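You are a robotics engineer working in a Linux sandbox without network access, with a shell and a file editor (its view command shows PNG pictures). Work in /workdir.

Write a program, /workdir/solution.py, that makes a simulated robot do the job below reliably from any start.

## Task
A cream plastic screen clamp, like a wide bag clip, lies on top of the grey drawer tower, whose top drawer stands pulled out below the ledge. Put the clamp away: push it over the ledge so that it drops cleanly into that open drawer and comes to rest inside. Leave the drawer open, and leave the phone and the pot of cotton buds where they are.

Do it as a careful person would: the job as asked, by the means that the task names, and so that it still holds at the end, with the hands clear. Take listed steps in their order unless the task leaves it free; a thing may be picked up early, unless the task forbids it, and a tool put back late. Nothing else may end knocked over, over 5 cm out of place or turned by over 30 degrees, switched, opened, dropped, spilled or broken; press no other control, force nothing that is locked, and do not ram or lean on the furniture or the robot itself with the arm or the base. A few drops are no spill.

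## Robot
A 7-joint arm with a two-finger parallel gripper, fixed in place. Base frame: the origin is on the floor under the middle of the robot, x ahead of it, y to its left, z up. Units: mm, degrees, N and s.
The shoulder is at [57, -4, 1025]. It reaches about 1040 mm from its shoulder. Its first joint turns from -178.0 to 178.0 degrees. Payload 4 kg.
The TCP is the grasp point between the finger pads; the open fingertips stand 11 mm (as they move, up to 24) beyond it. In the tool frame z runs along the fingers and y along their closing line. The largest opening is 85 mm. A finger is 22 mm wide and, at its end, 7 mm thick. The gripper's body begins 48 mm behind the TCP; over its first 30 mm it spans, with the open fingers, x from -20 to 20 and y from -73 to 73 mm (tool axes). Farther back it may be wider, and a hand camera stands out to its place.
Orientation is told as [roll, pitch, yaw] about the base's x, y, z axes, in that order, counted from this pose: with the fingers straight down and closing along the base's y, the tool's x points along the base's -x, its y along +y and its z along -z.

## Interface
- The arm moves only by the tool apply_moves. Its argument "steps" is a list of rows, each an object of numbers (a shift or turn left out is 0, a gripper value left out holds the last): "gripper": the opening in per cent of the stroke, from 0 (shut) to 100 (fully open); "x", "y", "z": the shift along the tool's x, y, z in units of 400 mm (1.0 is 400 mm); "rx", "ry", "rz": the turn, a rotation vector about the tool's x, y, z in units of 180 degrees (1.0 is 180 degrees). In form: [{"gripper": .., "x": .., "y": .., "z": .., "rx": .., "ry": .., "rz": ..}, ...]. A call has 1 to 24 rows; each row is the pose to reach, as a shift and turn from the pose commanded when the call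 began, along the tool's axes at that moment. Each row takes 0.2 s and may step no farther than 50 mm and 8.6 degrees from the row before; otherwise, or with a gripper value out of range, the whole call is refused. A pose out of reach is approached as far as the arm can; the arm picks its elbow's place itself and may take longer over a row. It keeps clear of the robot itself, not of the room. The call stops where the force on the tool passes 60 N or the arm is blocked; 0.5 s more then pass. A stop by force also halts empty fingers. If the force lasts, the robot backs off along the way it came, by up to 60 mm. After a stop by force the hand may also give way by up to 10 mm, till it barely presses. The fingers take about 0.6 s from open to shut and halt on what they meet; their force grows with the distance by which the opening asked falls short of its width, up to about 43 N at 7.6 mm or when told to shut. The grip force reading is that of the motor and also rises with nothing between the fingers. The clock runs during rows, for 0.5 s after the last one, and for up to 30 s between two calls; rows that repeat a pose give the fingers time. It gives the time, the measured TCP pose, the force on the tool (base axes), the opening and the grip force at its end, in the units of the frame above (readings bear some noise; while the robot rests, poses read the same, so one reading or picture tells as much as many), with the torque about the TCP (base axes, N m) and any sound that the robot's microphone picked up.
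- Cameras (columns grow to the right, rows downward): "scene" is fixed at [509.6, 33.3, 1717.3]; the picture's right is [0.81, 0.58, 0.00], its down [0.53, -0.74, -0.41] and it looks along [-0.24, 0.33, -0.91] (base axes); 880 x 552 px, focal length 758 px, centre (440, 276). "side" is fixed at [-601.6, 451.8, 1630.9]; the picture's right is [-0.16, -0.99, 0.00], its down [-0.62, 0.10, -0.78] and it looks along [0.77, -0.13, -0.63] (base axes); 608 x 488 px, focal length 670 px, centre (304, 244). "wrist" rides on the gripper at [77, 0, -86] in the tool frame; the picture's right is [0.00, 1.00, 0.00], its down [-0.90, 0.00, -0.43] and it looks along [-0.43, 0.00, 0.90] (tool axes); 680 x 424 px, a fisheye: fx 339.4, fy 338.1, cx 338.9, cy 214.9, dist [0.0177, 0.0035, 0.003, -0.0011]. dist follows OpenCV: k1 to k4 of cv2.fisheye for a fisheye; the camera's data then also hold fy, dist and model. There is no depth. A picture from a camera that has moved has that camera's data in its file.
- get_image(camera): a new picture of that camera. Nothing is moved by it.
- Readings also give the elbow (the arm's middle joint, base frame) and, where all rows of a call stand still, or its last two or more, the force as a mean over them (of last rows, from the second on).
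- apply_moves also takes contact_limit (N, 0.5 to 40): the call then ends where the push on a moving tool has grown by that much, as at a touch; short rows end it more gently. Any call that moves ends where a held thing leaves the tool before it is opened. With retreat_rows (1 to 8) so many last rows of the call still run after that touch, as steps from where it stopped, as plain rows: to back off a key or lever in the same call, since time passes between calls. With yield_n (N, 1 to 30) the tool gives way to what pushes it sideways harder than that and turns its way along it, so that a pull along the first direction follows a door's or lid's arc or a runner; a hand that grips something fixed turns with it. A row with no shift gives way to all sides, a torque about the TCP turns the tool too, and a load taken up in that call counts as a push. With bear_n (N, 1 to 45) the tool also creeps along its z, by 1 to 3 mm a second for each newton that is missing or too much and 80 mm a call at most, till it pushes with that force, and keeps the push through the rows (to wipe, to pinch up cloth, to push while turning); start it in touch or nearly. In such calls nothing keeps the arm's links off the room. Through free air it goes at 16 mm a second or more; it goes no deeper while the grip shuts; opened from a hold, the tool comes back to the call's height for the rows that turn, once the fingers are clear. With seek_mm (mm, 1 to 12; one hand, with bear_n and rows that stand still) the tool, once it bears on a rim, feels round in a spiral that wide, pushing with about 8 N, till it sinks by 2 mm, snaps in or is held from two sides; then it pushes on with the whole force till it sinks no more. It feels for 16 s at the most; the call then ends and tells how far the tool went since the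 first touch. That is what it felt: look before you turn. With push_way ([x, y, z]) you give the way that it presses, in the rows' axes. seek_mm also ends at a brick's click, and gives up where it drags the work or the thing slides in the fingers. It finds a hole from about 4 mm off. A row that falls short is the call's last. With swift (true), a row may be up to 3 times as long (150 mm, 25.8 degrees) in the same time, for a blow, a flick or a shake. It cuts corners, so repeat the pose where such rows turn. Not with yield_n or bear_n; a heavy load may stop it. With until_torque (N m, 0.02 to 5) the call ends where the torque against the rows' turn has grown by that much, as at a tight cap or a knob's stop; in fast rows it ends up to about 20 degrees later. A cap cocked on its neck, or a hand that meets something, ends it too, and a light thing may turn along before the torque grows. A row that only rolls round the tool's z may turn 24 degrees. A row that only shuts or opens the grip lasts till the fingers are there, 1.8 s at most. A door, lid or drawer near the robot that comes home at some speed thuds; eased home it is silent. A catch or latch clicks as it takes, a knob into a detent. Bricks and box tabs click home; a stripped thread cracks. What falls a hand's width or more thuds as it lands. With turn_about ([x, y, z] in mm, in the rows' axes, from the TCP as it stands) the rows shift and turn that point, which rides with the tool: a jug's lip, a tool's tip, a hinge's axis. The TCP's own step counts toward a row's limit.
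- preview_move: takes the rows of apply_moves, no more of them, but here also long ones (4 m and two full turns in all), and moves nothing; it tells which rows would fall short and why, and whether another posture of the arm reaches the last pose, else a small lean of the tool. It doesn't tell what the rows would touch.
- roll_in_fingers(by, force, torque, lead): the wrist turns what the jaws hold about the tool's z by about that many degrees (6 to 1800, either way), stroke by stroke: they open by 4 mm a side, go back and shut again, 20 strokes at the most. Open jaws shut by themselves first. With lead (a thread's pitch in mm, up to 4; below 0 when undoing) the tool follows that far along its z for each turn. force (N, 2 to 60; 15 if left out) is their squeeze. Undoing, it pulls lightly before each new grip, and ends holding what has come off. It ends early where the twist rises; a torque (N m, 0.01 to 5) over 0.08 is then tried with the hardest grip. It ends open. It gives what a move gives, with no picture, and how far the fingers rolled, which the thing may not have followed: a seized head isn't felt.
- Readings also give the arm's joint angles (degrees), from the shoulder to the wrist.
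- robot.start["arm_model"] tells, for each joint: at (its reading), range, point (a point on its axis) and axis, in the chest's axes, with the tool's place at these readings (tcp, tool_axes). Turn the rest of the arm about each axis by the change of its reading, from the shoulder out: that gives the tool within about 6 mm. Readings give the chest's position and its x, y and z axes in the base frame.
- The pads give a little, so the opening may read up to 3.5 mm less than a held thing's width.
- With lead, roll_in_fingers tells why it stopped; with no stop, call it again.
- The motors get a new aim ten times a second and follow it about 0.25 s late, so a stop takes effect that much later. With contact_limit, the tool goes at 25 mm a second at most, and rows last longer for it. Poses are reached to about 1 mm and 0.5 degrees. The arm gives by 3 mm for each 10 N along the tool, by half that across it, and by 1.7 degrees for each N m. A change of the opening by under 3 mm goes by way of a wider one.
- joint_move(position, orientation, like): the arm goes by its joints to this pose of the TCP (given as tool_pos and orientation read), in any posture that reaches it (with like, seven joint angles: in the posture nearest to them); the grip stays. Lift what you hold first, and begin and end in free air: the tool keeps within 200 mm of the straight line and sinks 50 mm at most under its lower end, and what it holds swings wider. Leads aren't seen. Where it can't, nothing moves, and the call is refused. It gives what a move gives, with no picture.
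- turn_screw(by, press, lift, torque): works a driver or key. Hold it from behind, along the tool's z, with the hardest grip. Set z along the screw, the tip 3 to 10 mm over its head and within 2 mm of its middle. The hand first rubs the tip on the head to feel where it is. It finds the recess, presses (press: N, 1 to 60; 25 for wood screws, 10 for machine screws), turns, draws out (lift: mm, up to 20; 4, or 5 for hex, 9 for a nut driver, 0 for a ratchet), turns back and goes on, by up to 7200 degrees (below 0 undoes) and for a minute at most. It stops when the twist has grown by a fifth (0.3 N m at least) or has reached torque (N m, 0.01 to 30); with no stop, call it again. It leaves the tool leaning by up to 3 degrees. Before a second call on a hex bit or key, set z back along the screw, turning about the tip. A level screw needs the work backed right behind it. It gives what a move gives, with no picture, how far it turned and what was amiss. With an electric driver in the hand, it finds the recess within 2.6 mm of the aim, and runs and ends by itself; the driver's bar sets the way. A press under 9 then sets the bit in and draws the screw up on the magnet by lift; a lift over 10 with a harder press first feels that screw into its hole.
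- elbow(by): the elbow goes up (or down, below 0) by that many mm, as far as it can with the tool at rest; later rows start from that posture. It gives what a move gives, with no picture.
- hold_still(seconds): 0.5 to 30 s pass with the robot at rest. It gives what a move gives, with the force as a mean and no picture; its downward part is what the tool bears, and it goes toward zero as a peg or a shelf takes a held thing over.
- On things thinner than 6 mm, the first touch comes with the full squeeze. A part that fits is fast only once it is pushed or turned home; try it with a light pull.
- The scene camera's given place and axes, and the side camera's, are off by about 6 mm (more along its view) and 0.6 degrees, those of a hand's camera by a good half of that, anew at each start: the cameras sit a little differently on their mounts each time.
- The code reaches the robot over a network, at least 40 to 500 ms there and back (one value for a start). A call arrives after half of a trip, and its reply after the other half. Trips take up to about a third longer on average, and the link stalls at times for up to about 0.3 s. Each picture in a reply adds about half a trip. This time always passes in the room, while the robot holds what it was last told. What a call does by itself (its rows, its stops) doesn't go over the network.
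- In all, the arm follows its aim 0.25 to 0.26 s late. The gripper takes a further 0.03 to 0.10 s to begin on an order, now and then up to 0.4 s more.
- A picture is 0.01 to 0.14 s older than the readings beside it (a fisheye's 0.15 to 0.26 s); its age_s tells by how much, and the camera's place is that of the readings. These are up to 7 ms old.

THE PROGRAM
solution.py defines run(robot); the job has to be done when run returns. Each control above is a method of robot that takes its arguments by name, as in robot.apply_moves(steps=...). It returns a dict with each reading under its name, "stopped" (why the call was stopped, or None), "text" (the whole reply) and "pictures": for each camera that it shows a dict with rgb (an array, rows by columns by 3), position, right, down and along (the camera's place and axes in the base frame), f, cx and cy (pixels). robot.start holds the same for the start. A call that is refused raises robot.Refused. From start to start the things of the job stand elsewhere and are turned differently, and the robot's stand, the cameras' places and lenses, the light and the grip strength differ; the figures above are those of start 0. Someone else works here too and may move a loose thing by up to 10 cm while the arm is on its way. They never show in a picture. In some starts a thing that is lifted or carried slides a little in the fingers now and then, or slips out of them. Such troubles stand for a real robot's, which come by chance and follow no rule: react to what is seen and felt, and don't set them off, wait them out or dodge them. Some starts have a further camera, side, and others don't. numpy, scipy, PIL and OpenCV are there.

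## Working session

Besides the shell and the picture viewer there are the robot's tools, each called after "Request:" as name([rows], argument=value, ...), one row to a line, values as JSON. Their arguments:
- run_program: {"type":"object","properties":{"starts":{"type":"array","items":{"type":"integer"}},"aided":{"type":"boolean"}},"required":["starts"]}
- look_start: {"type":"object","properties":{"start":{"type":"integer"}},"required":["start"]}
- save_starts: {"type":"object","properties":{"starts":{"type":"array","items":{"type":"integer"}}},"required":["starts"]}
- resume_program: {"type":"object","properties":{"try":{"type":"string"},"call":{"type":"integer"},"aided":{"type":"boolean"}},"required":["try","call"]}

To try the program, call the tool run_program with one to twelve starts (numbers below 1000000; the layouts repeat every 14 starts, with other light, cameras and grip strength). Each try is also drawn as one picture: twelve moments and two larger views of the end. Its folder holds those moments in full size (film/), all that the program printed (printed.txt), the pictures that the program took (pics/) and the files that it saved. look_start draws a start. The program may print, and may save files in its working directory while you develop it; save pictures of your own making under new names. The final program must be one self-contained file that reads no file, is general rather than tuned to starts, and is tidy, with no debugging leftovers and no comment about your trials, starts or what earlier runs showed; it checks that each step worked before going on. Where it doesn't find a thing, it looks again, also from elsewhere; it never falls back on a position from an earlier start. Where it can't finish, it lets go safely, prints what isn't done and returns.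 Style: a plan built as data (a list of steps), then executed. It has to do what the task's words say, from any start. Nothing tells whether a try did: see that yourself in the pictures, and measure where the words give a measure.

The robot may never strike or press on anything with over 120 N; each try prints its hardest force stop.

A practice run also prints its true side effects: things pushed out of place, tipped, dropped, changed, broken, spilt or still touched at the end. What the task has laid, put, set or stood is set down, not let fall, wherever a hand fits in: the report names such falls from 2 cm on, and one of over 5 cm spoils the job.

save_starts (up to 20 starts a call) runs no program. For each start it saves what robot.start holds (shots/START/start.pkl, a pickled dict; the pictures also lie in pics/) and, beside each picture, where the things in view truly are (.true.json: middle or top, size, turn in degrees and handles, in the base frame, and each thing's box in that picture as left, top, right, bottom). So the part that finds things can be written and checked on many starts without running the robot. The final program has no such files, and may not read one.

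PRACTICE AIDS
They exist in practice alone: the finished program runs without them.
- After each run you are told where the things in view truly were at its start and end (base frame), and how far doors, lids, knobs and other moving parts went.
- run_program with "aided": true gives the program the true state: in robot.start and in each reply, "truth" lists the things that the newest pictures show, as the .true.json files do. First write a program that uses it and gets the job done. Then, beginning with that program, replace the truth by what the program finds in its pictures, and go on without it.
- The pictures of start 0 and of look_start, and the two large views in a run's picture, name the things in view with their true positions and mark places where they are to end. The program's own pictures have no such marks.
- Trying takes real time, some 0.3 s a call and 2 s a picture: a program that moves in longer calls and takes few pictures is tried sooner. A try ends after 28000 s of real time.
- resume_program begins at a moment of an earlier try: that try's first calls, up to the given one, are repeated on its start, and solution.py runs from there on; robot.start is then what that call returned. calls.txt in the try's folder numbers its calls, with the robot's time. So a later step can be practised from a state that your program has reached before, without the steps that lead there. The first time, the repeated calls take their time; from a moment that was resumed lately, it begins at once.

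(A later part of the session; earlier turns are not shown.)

View /tmp/a.png

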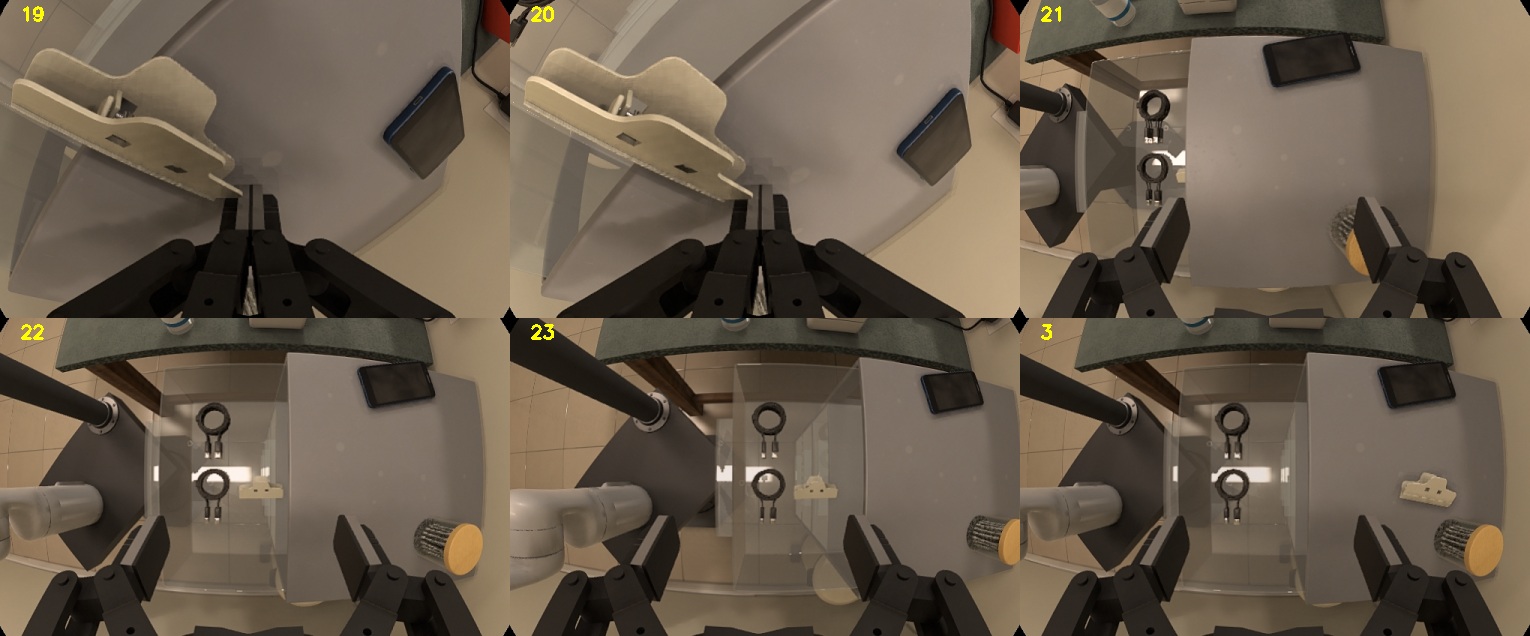

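```bash
cd /workdir && cat dev/part1.py
```

```text
"""Push the screen clamp over the tower's ledge into the open top drawer.

Lengths are in mm and angles in degrees unless noted.  The tower frame has its origin in the
middle of the ledge, x along the ledge, y from the ledge to the back of the top, and z up.
"""
from collections import namedtuple

import cv2
import numpy as np
from scipy import ndimage, optimize, sparse
from scipy.sparse.csgraph import dijkstra
from scipy.spatial.transform import Rotation

# Sizes of the things.
TOP_SIDE = 390.0
DRAWER_HALF_WIDTH = 180.0
DRAWER_RIM_DEPTH = 10.0
POT_RADIUS, POT_HEIGHT, LID_THICKNESS = 37.0, 95.0, 12.0
PHONE_HALF, PHONE_HEIGHT = np.array([35.0, 71.0]), 8.0
CLAMP_HEIGHT = 34.0


class Unfinished(Exception):
    """A step cannot be completed."""


# ---------------------------------------------------------------------------- geometry

def heading(angle):
    """Unit vectors in the plane for the given angles."""
    return np.stack([np.cos(np.radians(angle)), np.sin(np.radians(angle))], -1)


def bearing(vector):
    return np.degrees(np.arctan2(vector[..., 1], vector[..., 0]))


def wrapped(angle):
    return (angle + 180.0) % 360.0 - 180.0


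def turned(xy, angle):
    c, s = np.cos(np.radians(angle)), np.sin(np.radians(angle))
    return np.stack([c * xy[..., 0] - s * xy[..., 1], s * xy[..., 0] + c * xy[..., 1]], -1)


def at_height(xy, z):
    xy = np.asarray(xy, float)
    return np.concatenate([xy, np.broadcast_to(z, xy.shape[:-1])[..., None]], -1)


def placed(points, pose):
    """Points of a thing that lies at the pose (x, y, angle)."""
    return at_height(turned(points, pose[2]) + pose[:2], points[..., 2])


def ramp(value):
    return np.maximum(value, 0.0)


class Frame:
    """An upright frame, given by its origin and yaw in the base frame."""

    def __init__(self, origin, yaw):
        self.origin, self.yaw = np.array(origin, float), float(yaw)

    def to_base(self, points):
        points = np.asarray(points, float)
        return at_height(turned(points, self.yaw), points[..., 2]) + self.origin

    def from_base(self, points):
        offset = np.asarray(points, float) - self.origin
        return at_height(turned(offset, -self.yaw), offset[..., 2])

    def moved(self, shift, turn=0.0):
        return Frame(self.to_base(shift), self.yaw + turn)


def clamp_plates():
    """The clamp's two T-shaped plates, about its centre of mass, with the handle along +y."""
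    half = np.array([[49, -18], [49, 6], [45, 10], [20, 12.5], [17.5, 15], [15, 25], [11, 29]])
    outline = np.vstack([half, half[::-1] * [-1, 1]])
    from_mouth = outline[:, 1] + 18
    upper = np.c_[outline[:, 0], 0.85 * from_mouth - 17, 0.55 * from_mouth + 8]
    return at_height(outline, 1.5), upper


CORNERS = np.array([[1.0, -1.0], [1.0, 1.0], [-1.0, 1.0], [-1.0, -1.0]])
CIRCLE = heading(np.arange(0, 360, 10))
CLAMP_LOWER, CLAMP_UPPER = clamp_plates()
CLAMP_MOUTH = np.vstack([CLAMP_LOWER[[0, -1]], CLAMP_UPPER[[-1, 0]]])
CLAMP_HINGE = np.vstack([CLAMP_LOWER[[3, -4]], CLAMP_UPPER[[-4, 3]]])
CLAMP_FACES = [CLAMP_LOWER, CLAMP_UPPER, CLAMP_MOUTH, CLAMP_HINGE]
PHONE_FACES = [at_height(CORNERS * PHONE_HALF, z) for z in (-PHONE_HEIGHT, 0.0)]
LID_FACES = [at_height(CIRCLE * POT_RADIUS, z) for z in np.linspace(-LID_THICKNESS, 0.0, 3)]
TOP_FACES = [at_height(CORNERS * TOP_SIDE / 2, 0.0)]
TOP_MIDDLE = np.array([0.0, TOP_SIDE / 2])


def inside_top(xy):
    """How far points of the tower frame lie inside the top's edges."""
    return TOP_SIDE / 2 - np.abs(xy[..., :2] - TOP_MIDDLE).max(-1)


def finger_spheres(opening):
    """Spheres (x, y, z, radius) in the tool frame that cover both fingers."""
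    half, back = opening / 2, 13.0 * opening / 85.0
    links = [((0, half + 4, 14 - back, 13), (0, half + 4, -14 - back, 13)),
             ((0, half + 20, -30 - back, 15), (0, 52 + 0.2 * half, -68, 15)),
             ((0, half + 6, -32 - back, 19), (0, 14, -68, 21))]
    finger = np.vstack([np.linspace(a, b, 6) for a, b in links])
    return np.vstack([finger, finger * [1, -1, 1, 1]])


BODY_SPHERES = np.array([[0, 0, -110, 48], [0, 0, -150, 48], [0, 0, -200, 50], [0, 0, -260, 50],
                         [80, 0, -98, 34], [-55, 0, -100, 34],
                         [70, 25, -170, 34], [70, -25, -170, 34]], float)


# ---------------------------------------------------------------------------- seeing

class View:
    """A picture as log brightness, log yellowness and a mask of what the hand leaves free."""

    def __init__(self, picture, hand_spheres=()):
        self.camera = picture
        self.eye = np.asarray(picture["position"], float)
        rgb = cv2.GaussianBlur(np.asarray(picture["rgb"], np.float32), (0, 0), 0.7)
        red, green, blue = np.moveaxis(np.log(rgb + 5.0), -1, 0)
        free = cv2.erode((rgb.max(-1) > 3).astype(np.uint8), np.ones((3, 3), np.uint8))
        for *centre, radius in hand_spheres:
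            size = picture["f"] * np.arcsin(min(1.0, (radius + 2) / np.linalg.norm(centre - self.eye)))
            cv2.circle(free, tuple(int(v) for v in self.project(centre)), int(size), 0, -1)
        self.layers = np.dstack([(red + green + blue) / 3, (red + green) / 2 - blue, free])

    def project(self, points):
        """Columns and rows at which points of the base frame appear."""
        camera, offset = self.camera, np.asarray(points, float) - self.eye
        x, y, z = (offset @ np.asarray(camera[axis], float) for axis in ("right", "down", "along"))
        if camera.get("model") == "fisheye":
            radius = np.hypot(x, y) + 1e-9
            angle = np.minimum(np.arctan2(radius, z), 1.5)
            scale = angle * np.polyval([*camera["dist"][::-1], 1.0], angle ** 2) / radius
        else:
            scale = 1.0 / np.maximum(z, 1.0)
        return (camera["f"] * x * scale + camera["cx"] - 0.5,
                camera.get("fy", camera["f"]) * y * scale + camera["cy"] - 0.5)

    def sample(self, points):
        """Brightness, yellowness and visibility at a two-dimensional array of points."""
        columns, rows = (np.float32(v) for v in self.project(points))
        values = cv2.remap(self.layers, columns, rows, cv2.INTER_LINEAR)
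        return values[..., 0], values[..., 1], values[..., 2] > 0.99


Fit = namedtuple("Fit", "pose contrast seen")


class Sheet:
    """A view redrawn from above on a level plane of a frame."""

    def __init__(self, view, frame, centre, half, step, z=0.0):
        ticks = np.arange(-half, half + step / 2, step)
        self.step = step
        self.xy = np.stack(np.meshgrid(ticks, ticks), -1) + centre
        self.eye = frame.from_base(view.eye) - [0, 0, z]
        self.bright, self.yellow, self.free = view.sample(frame.to_base(at_height(self.xy, z)))

    def shadow(self, points):
        """Where the camera sees points above the plane."""
        scale = self.eye[2] / np.maximum(self.eye[2] - points[:, 2:], 1.0)
        return self.eye[:2] + (points[:, :2] - self.eye[:2]) * scale

    def draw(self, polygons, corner=None, size=None):
        corner = self.xy[0, 0] if corner is None else corner
        image = np.zeros(size or self.free.shape, np.uint8)
        for polygon in polygons:
            cv2.fillPoly(image, [np.int32(np.round((polygon - corner) / self.step * 16))], 1, shift=4)
        return image

    def stencil(self, faces, pose):
        """The silhouette of a thing at a pose, as a kernel centred on that pose."""
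        polygons = [self.shadow(placed(face, pose)) for face in faces]
        reach = int(np.abs(np.vstack(polygons) - pose[:2]).max() / self.step) + 2
        return self.draw(polygons, pose[:2] - reach * self.step, (2 * reach + 1,) * 2)

    def edge_sources(self, field, contrast, blur):
        """A map whose sum over a region tells how much of its outline has the field higher inside."""
        free = self.free.astype(np.float32)
        smooth = cv2.GaussianBlur(field * free, (0, 0), blur) / (cv2.GaussianBlur(free, (0, 0), blur) + 1e-6)
        dy, dx = np.gradient(smooth)
        weight = ndimage.binary_erosion(self.free) / np.hypot(np.hypot(dx, dy), contrast / (2.5 * blur))
        return np.float32(-np.gradient(dx * weight, axis=1) - np.gradient(dy * weight, axis=0))

    def match(self, sources, faces, angles, guess, allowed):
        """The allowed pose at which a thing's outline follows the edges best."""
        best = (-np.inf, None)
        for angle in angles:
            stencil = self.stencil(faces, np.r_[guess, angle])
            score = cv2.filter2D(sources, -1, np.float32(stencil), borderType=cv2.BORDER_CONSTANT)
            score = np.where(allowed, score, -1e9)
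            peak = np.unravel_index(score.argmax(), score.shape)
            if score[peak] > best[0]:
                best = (score[peak], np.r_[self.xy[peak], angle])
        score, pose = best
        stencil = self.stencil(faces, pose)
        outline = max(cv2.findContours(stencil, cv2.RETR_EXTERNAL, cv2.CHAIN_APPROX_NONE)[0], key=len)
        columns, rows = (outline[:, 0] - len(stencil) // 2 + (pose[:2] - self.xy[0, 0]) / self.step).T
        clear = ndimage.binary_erosion(self.free, iterations=2).astype(float)
        seen = ndimage.map_coordinates(clear, [rows, columns], order=1).mean()
        return Fit(pose, score / (cv2.arcLength(cv2.approxPolyDP(outline, 1.0, True), True) * max(seen, 0.3)), seen)


def edge_contrast(views, frame, starts, ends, z=0.0):
    """Mean rise in yellowness from the left to the right side of the given lines."""
    along = ends - starts
    right = turned(along, -90) / np.linalg.norm(along, axis=-1, keepdims=True)
    points = starts[:, None] + np.linspace(0.03, 0.97, 40)[:, None] * along[:, None]
    total = 0.0
    for view in views:
        for gap in (2.0, 5.0):
            (_, outer, seen_outer), (_, inner, seen_inner) = (
                view.sample(frame.to_base(at_height(points + side * gap * right[:, None], z))) for side in (1, -1))
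            total += (np.tanh((outer - inner) / 0.08) * (seen_outer & seen_inner)).mean()
    return total / (2 * len(views))


def refine_top(views, tower):
    """The tower frame, corrected in place, turn and height to the top's edges in the views."""
    corners = CORNERS * TOP_SIDE / 2 + TOP_MIDDLE

    def misfit(change):
        frame = tower.moved(change[:3], change[3] / 4)
        return -edge_contrast(views, frame, corners, np.roll(corners, -1, 0))

    change = np.zeros(4)
    for size in (8.0, 3.0):
        simplex = np.vstack([change, change + size * np.eye(4)])
        result = optimize.minimize(misfit, change, method="Nelder-Mead",
                                   options=dict(initial_simplex=simplex, xatol=0.2, fatol=1e-3))
        change = result.x
    return tower.moved(change[:3], change[3] / 4), -result.fun


def spot_clamp(view):
    """Fit of the clamp anywhere before the robot, and its place, with the height from its size."""
    best = (0.0, None)
    for z in np.arange(700.0, min(1050.0, view.eye[2] - 150), 50.0):
        frame, centre = Frame([0, 0, z], 0), np.array([400.0, 300.0])
        for half, step in ((650.0, 3.0), (120.0, 1.5)):
            sheet = Sheet(view, frame, centre, half, step)
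            sheet.free &= sheet.bright > np.log(45.0)
            sources = sheet.edge_sources(sheet.yellow, 0.06, 3.0 / step)
            guess = centre if step < 3 else sheet.eye[:2]
            fit = sheet.match(sources, CLAMP_FACES, np.arange(0, 360, 10), guess, sheet.free)
            centre = fit.pose[:2]
        if fit.seen > 0.8 and fit.contrast > best[0]:
            best = (fit.contrast, np.r_[centre, z])
    return best


def search_top(view, clamp):
    """The grey square that the clamp lies on, as a tower frame whose ledge faces the robot."""
    ring = at_height(np.array([60.0, 70.0, 80.0])[:, None, None] * CIRCLE + clamp[:2], clamp[2])
    _, yellow, free = view.sample(ring)
    grey = np.percentile(yellow[free], 35)
    best = (-np.inf, ())
    for z in clamp[2] + np.arange(-90.0, 91.0, 15.0):
        spot = view.eye[:2] + (clamp[:2] - view.eye[:2]) * (view.eye[2] - z) / (view.eye[2] - clamp[2])
        sheet = Sheet(view, Frame([0, 0, z], 0), spot, 560.0, 5.0)
        alike = 1.0 - np.minimum(np.abs(cv2.GaussianBlur(sheet.yellow, (0, 0), 1.0) - grey) / 0.07, 1.0)
        sources = sheet.edge_sources(alike, 0.7, 1.2) + np.float32((alike - 0.5) * sheet.free) * 4 * sheet.step / TOP_SIDE
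        near = np.linalg.norm(sheet.xy - spot, axis=-1) < 0.7 * TOP_SIDE
        sheet.free[:] = True
        fit = sheet.match(sources, TOP_FACES, np.arange(0, 90, 3), spot, near)
        best = max(best, (fit.contrast, (*fit.pose, z)))
    x, y, angle, z = best[1]
    yaw = angle + 90 * np.round((bearing(np.array([x, y])) - 90 - angle) / 90)
    return Frame([x, y, z], wrapped(yaw)).moved([*-TOP_MIDDLE, 0])


def drawer_fit(views, tower):
    """Contrast of the drawer's side rims in front of the ledge, and how far they stand out."""
    def rims(length, half):
        sides = np.array([[[-half, -5], [-half, -length]], [[half, -length], [half, -5]]])
        corners = np.array([[[-half, -length], [50 - half, -length]], [[half - 50, -length], [half, -length]]])
        side, front = (edge_contrast(views, tower, lines[:, 0], lines[:, 1], -DRAWER_RIM_DEPTH) for lines in (sides, corners))
        return (side - 0.2) * length + 80 * front, side, length

    return max(rims(length, DRAWER_HALF_WIDTH + extra)
               for length in np.arange(40.0, 320.0, 4.0) for extra in (-3.0, 0.0, 3.0, 6.0))[1:]


def find_thing(view, tower, faces, z, angles, cue, hide=None):
    """Where a thing lies on the top: searched all over it coarsely, then finely."""
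    pose = None
    for half, step, blur in ((TOP_SIDE / 2 + 50, 3.0, 1.0), (130.0, 1.0, 2.0)):
        sheet = Sheet(view, tower, TOP_MIDDLE if pose is None else pose[:2], half, step, z)
        if hide:
            sheet.free &= ~hide(sheet)
        sources = sheet.edge_sources(*cue(sheet), blur)
        allowed = inside_top(sheet.xy) > -12
        if pose is None:
            pose = sheet.match(sources, faces, angles, TOP_MIDDLE, allowed).pose
            fit = sheet.match(sources, faces, angles, pose[:2], allowed)
        else:
            near = np.linalg.norm(sheet.xy - pose[:2], axis=-1) < 12
            turns = np.arange(-10, 11, 2) if len(angles) > 1 else 0 * angles
            fit = sheet.match(sources, faces, pose[2] + turns, pose[:2], allowed & near)
        pose = fit.pose
    return fit


def find_pot(view, tower):
    def wooden(sheet):
        return np.minimum(sheet.yellow, sheet.yellow + sheet.bright - np.median(sheet.bright[sheet.free])), 0.25

    return find_thing(view, tower, LID_FACES, POT_HEIGHT, np.zeros(1), wooden)


def behind_pot(sheet, pot, z):
    """The part of a sheet at height z that the pot covers."""
    if pot is None:
        return np.zeros_like(sheet.free)
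    rims = np.vstack([at_height(CIRCLE * (POT_RADIUS + 2) + pot[:2], height - z) for height in (0.0, POT_HEIGHT)])
    return sheet.draw([cv2.convexHull(np.float32(sheet.shadow(rims)))[:, 0]]) > 0


def find_phone(view, tower, pot):
    return find_thing(view, tower, PHONE_FACES, PHONE_HEIGHT, np.arange(0, 180, 6), lambda sheet: (-sheet.bright, 0.3),
                      lambda sheet: behind_pot(sheet, pot, PHONE_HEIGHT))


def find_clamp(view, tower, pot, phone):
    def hide(sheet):
        hidden = behind_pot(sheet, pot, 0.0) | (inside_top(sheet.xy) < 3)
        if phone is not None:
            hidden |= sheet.draw([sheet.shadow(placed(at_height(CORNERS * (PHONE_HALF + 3), 4.0), phone))]) > 0
        return hidden

    return find_thing(view, tower, CLAMP_FACES, 0.0, np.arange(0, 360, 10), lambda sheet: (sheet.yellow, 0.06), hide)
```

```bash
cd /workdir && cat dev/part2.py
```

```text
# ---------------------------------------------------------------------------- poses of the hand

FINGER_REACH = 24.0     # the shut fingertips stand this far beyond the TCP
FINGER_RADIUS = 13.0    # the shut fingers as a round pusher
PUSH_LEVEL = 15.0       # height above the top at which the finger's place is told
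SKIM, ABOVE_CLAMP, TRAVEL = 3.5, CLAMP_HEIGHT + 14.0, POT_HEIGHT + 25.0     # fingertip heights
SHOULDER, WRIST_LENGTH, ARM_LENGTH = np.array([57.0, 0.0, 1025.0]), 310.0, 708.0
FINGERTIP = at_height(CORNERS * [11.0, 7.5], FINGER_REACH)
HAND_SPHERES = np.vstack([finger_spheres(0.0), BODY_SPHERES])

Move = namedtuple("Move", "position rotation gripper contact", defaults=(None, None))
Stance = namedtuple("Stance", "side rotation")      # side: the bearing of the camera from the fingers


def hand_rotation(side, lean=0.0, lean_to=0.0, pitch=0.0):
    """Fingers down, the camera on the given side, the wrist leaning toward the bearing lean_to."""
    upright = Rotation.from_euler("XZY", [180.0, -side, pitch], degrees=True)
    return Rotation.from_rotvec([*heading(lean_to + 90.0) * lean, 0.0], degrees=True) * upright


def in_reach(position, rotation, spare=0.0):
    return np.linalg.norm(position - rotation.apply([0, 0, WRIST_LENGTH]) - SHOULDER) <= ARM_LENGTH - spare


def fingertip_drop(rotation):
    """How far the lowest corner of the shut fingers lies under the TCP."""
    return -rotation.apply(FINGERTIP)[:, 2].min()


def finger_offset(rotation):
    """The finger's place in the plane, counted from the TCP."""
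    return rotation.apply([0.0, 0.0, FINGER_REACH + SKIM - PUSH_LEVEL])[:2]


def tcp_for(tower, xy, height, rotation):
    """The TCP that puts the finger over a place of the tower frame, its tip at that height."""
    return tower.to_base([*xy, height]) + [*-finger_offset(rotation), fingertip_drop(rotation)]


# ---------------------------------------------------------------------------- planning the pushes

GYRATION = 29.0         # how strongly the friction under the clamp resists turning
DROP_LINE, DROP_ZONE = -10.0, 105.0     # where the clamp has surely fallen, and how far off-centre it may
STRIDE, TICK, HORIZON = 25.0, 2.5, 90.0
APPROACH_GAP = 12.0
FRESH_START_COST, EFFORT = 22.0, 0.25
MODELS = np.array([[0.3, -2.5], [0.3, 2.5], [0.9, -2.5], [0.9, 2.5]])       # finger friction, aiming error

Push = namedtuple("Push", "start end stance fresh final")


def nearest_on(outline, points):
    """The nearest point of a closed outline for each of the points."""
    first = outline[:, :2]
    edge = np.roll(first, -1, 0) - first
    offset = points[..., None, :] - first
    gaps = offset - np.clip((offset * edge).sum(-1) / (edge * edge).sum(-1), 0, 1)[..., None] * edge
    index = (gaps * gaps).sum(-1).argmin(-1)
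    return points - np.take_along_axis(gaps, index[..., None, None], -2)[..., 0, :]


def clamp_distance(pose, points, outline=CLAMP_LOWER):
    """Distance from a clamp's outline to points outside it."""
    local = turned(points - pose[..., :2], -pose[..., 2])
    return np.linalg.norm(local - nearest_on(outline, local), axis=-1)


def nudged(pose, finger, motion, radius, friction):
    """Poses of the clamp after a small motion of the finger, by quasi-static pushing."""
    local = turned(finger - pose[..., :2], -pose[..., 2])
    contact = nearest_on(CLAMP_UPPER, local)
    distance = np.linalg.norm(contact - local, axis=-1) + 1e-9
    normal = (contact - local) / distance[..., None]
    tangent, lever = turned(normal, 90), turned(contact, 90) / GYRATION

    def dot(a, b):
        return (a * b).sum(-1)

    motion = turned(motion, -pose[..., 2])
    sticking = motion - lever * (dot(lever, motion) / (1 + dot(lever, lever)))[..., None]
    slant = np.clip(dot(sticking, tangent) / np.maximum(dot(sticking, normal), 1e-6), -friction, friction)
    force = normal + slant[..., None] * tangent
    force *= (ramp(radius - distance) / np.maximum(1 + dot(lever, force) * dot(lever, normal), 0.3))[..., None]
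    return pose + at_height(turned(force, pose[..., 2]), np.degrees(dot(lever, force) / GYRATION))


class Planner:
    """Chooses pushes that take the clamp to the middle of the ledge, clear of phone, pot and side edges."""

    CELL = 5.0

    def __init__(self, tower, pot, phone):
        self.tower, self.pot, self.phone = tower, pot, phone
        self.cells = np.stack(np.meshgrid(np.arange(-220, 221, self.CELL), np.arange(-40, 421, self.CELL),
                                          indexing="ij"), -1)
        self.cost_to_go = self.spread_costs()

    def room(self, xy):
        """Distance from points to the phone or the pot."""
        beyond = np.abs(turned(xy - self.phone[:2], -self.phone[2])) - PHONE_HALF
        to_phone = np.linalg.norm(ramp(beyond), axis=-1) - ramp(-beyond.max(-1))
        return np.minimum(to_phone, np.linalg.norm(xy - self.pot[:2], axis=-1) - POT_RADIUS)

    @staticmethod
    def brink(xy):
        """Distance from points to any edge over which the clamp would miss the drawer."""
        x, y = np.abs(xy[..., 0]), xy[..., 1]
        return np.minimum.reduce([TOP_SIDE / 2 - x, TOP_SIDE - y, np.hypot(ramp(DROP_ZONE + 15 - x), ramp(y))])

    def spread_costs(self):
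        """The cost of the cheapest way from each cell over the ledge."""
        cost = (1 + (ramp(68 - self.room(self.cells)) / 18) ** 2 + (ramp(50 - self.brink(self.cells)) / 20) ** 2
                + 2 * ramp(24 - self.room(self.cells)) + 2 * ramp(12 - self.brink(self.cells))).ravel()
        index = np.arange(cost.size).reshape(self.cells.shape[:2])
        padded = np.pad(index, 2, constant_values=-1)
        links = []
        for dx, dy in ((1, 0), (0, 1), (1, 1), (1, -1), (2, 1), (2, -1), (1, 2), (1, -2)):
            other = np.roll(padded, (-dx, -dy), (0, 1))[2:-2, 2:-2]
            a, b = index[other >= 0], other[other >= 0]
            links.append((a, b, (cost[a] + cost[b]) / 2 * self.CELL * np.hypot(dx, dy)))
        fallen = self.cells[..., 1] <= DROP_LINE
        off_centre = 1 + (ramp(np.abs(self.cells[fallen][:, 0]) - 45) / 6) ** 2
        links.append((np.full(fallen.sum(), cost.size), index[fallen], off_centre))
        a, b, weight = (np.concatenate(column) for column in zip(*links))
        graph = sparse.csr_matrix((weight, (a, b)), shape=(cost.size + 1,) * 2)
        return dijkstra(graph, directed=False, indices=cost.size)[:-1].reshape(index.shape)

    def remaining(self, xy):
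        index = np.moveaxis((xy - self.cells[0, 0]) / self.CELL, -1, 0)
        return ndimage.map_coordinates(self.cost_to_go, index, order=1, mode="nearest")

    def clamp_room(self, poses):
        rim = np.vstack([CLAMP_LOWER[:, :2], [[-25, -18], [0, -18], [25, -18]]])
        return self.room(turned(rim, poses[..., 2:]) + poses[..., None, :2]).min(-1)

    def foresee(self, clamp, starts, ways):
        """For straight pushes: the lowest cost on the way, the travel to it, and whether the clamp then falls."""
        poses = np.broadcast_to(clamp, (len(MODELS), len(starts), 3)).copy()
        poses[..., :2] += MODELS[:, 1, None, None] * turned(ways, 90)
        radius = np.minimum(FINGER_RADIUS, clamp_distance(poses, starts, CLAMP_UPPER))
        origin = poses[..., :2].copy()
        wanted_room, wanted_brink = min(14.0, self.clamp_room(clamp) - 3), min(20.0, self.brink(clamp) - 3)
        finger_room = np.minimum(FINGER_RADIUS + 9, self.room(starts))
        penalty, best = np.zeros(poses.shape[:2]), np.full(len(starts), np.inf)
        travel, falls = np.zeros(len(starts)), np.zeros(len(starts), bool)
        for distance in np.arange(TICK, HORIZON + 1, TICK):
            finger = starts + distance * ways
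            lying = poses[..., 1] > DROP_LINE
            poses = np.where(lying[..., None], nudged(poses, finger, ways, radius, MODELS[:, :1]), poses)
            penalty += lying * TICK * (EFFORT + 0.5 * ramp(wanted_room - self.clamp_room(poses))
                                       + ramp(wanted_brink - self.brink(poses)))
            penalty += 1e4 * (self.room(finger) < finger_room)
            cost = (self.remaining(clamp[:2] + poses[..., :2] - origin) + penalty).mean(0)
            better = cost < best
            best[better], travel[better] = cost[better], distance
            falls[better] = (poses[..., 1] <= DROP_LINE).all(0)[better]
        return best, travel, falls

    def clearance(self, rotation, start, end, from_above):
        """The least room between the hand and the pot or the wall; below zero if out of reach."""
        stations = [(xy, SKIM) for xy in np.linspace(start, end, 5)]
        stations += [(start, height) for height in (ABOVE_CLAMP, TRAVEL) if from_above]
        tcps = np.array([tcp_for(self.tower, xy, height, rotation) for xy, height in stations])
        if not all(in_reach(tcp, rotation) for tcp in tcps):
            return -1.0
        centres = self.tower.from_base(tcps[:, None] + rotation.apply(HAND_SPHERES[:, :3]))
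        to_pot = np.hypot(ramp(np.linalg.norm(centres[..., :2] - self.pot[:2], axis=-1) - POT_RADIUS),
                          ramp(centres[..., 2] - POT_HEIGHT))
        return (np.minimum(to_pot, TOP_SIDE + 10 - centres[..., 1]) - HAND_SPHERES[:, 3]).min()

    def choose_stance(self, clamp, start, end):
        """The most upright way to hold the hand that reaches, keeps clear and lets the camera see the clamp."""
        place = self.tower.to_base([*start, 0.0])
        outward = bearing(place - SHOULDER)
        to_clamp = bearing(clamp[:2] - start) + self.tower.yaw
        from_pot = bearing(start - self.pot[:2]) + self.tower.yaw
        leans = [(0.0, 0.0)] + [(lean, to) for lean in (8.0, 15.0, 22.0, 29.0) for to in (outward + 180, from_pot)]
        options = []
        for swing in np.arange(-105.0, 151.0, 15.0):
            blind = abs(wrapped(outward + swing - to_clamp))
            if blind <= 105:
                options += [(lean + 0.3 * ramp(blind - 75) + 0.04 * abs(swing - 105), outward + swing, lean, to)
                            for lean, to in leans]
        best = (np.inf, None)
        for cost, side, lean, to in sorted(options):
            if cost >= best[0]:
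                break
            rotation = hand_rotation(side, lean, to)
            room = self.clearance(rotation, start, end, True)
            if room >= 7 and cost + ramp(20 - room) < best[0]:
                best = (cost + ramp(20 - room), Stance(side, rotation))
        return best

    def fresh_starts(self, clamp):
        """Places all round the clamp at which the finger can come down, each with its way to push."""
        angle, offset = (v.ravel() for v in np.meshgrid(np.arange(0, 360, 10.0), [-30, -18, -10, -4, 0, 4, 10, 18, 30]))
        ways = heading(angle)
        starts = clamp[:2] + offset[:, None] * turned(ways, 90) - 90 * ways
        for _ in range(12):
            starts += (clamp_distance(clamp, starts) - FINGER_RADIUS - APPROACH_GAP)[:, None] * ways
        usable = (self.room(starts) > FINGER_RADIUS + 8) & (np.linalg.norm(starts - clamp[:2], axis=-1) < 90)
        return starts[usable], ways[usable]

    def next_push(self, clamp, finger=None, stance=None):
        """The best next push, either on from where the finger stands or from a fresh start."""
        clamp = np.array([clamp[0], max(clamp[1], DROP_LINE + 8), clamp[2]])
        starts, ways = self.fresh_starts(clamp)
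        fresh = np.ones(len(starts), bool)
        if finger is not None:
            onward = heading(bearing(clamp[:2] - finger) + np.arange(-80.0, 81.0, 4.0))
            starts, ways = np.vstack([starts, np.broadcast_to(finger, onward.shape)]), np.vstack([ways, onward])
            fresh = np.r_[fresh, np.zeros(len(onward), bool)]
        costs, travel, falls = self.foresee(clamp, starts, ways)
        gain = self.remaining(clamp[None, :2])[0] - costs
        costs = costs + fresh * np.minimum(FRESH_START_COST, 0.6 * gain)
        best = (np.inf, None)
        for i in np.argsort(costs):
            if costs[i] >= best[0] or gain[i] <= 1.0:
                continue
            stride = STRIDE + ramp(clamp_distance(clamp, starts[i], CLAMP_UPPER) - FINGER_RADIUS)
            final = bool(falls[i] and travel[i] <= stride + 15)
            end = starts[i] + ways[i] * (travel[i] + 10 if final else min(stride, travel[i]))
            if self.room(end) < FINGER_RADIUS + 6:
                end = starts[i] + ways[i] * min(stride, travel[i])
            if fresh[i]:
                awkward, chosen = self.choose_stance(clamp, starts[i], end)
            else:
                awkward, chosen = 0.0 if self.clearance(stance.rotation, finger, end, False) >= 5 else np.inf, stance
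            if costs[i] + 0.3 * awkward < best[0]:
                best = (costs[i] + 0.3 * awkward, Push(starts[i], end, chosen, bool(fresh[i]), final))
        return best[1]

    def free_spot(self, clamp):
        """An empty place on the top near the clamp that the upright hand reaches, and the stance for it."""
        spots = self.cells[::3, ::3].reshape(-1, 2)
        spots = spots[inside_top(spots) >= 25]
        distance = np.linalg.norm(spots - clamp[:2], axis=-1)
        side = self.tower.yaw + 180.0
        stance = Stance(side, hand_rotation(side))
        for i in np.argsort(distance + 10 * ramp(100 - distance) + 10 * ramp(50 - self.room(spots))):
            if distance[i] > 80 and self.room(spots[i]) > 30 and self.clearance(stance.rotation, spots[i], spots[i], True) > 20:
                return spots[i], stance
        raise Unfinished("there is no empty place at which to feel the top")
```

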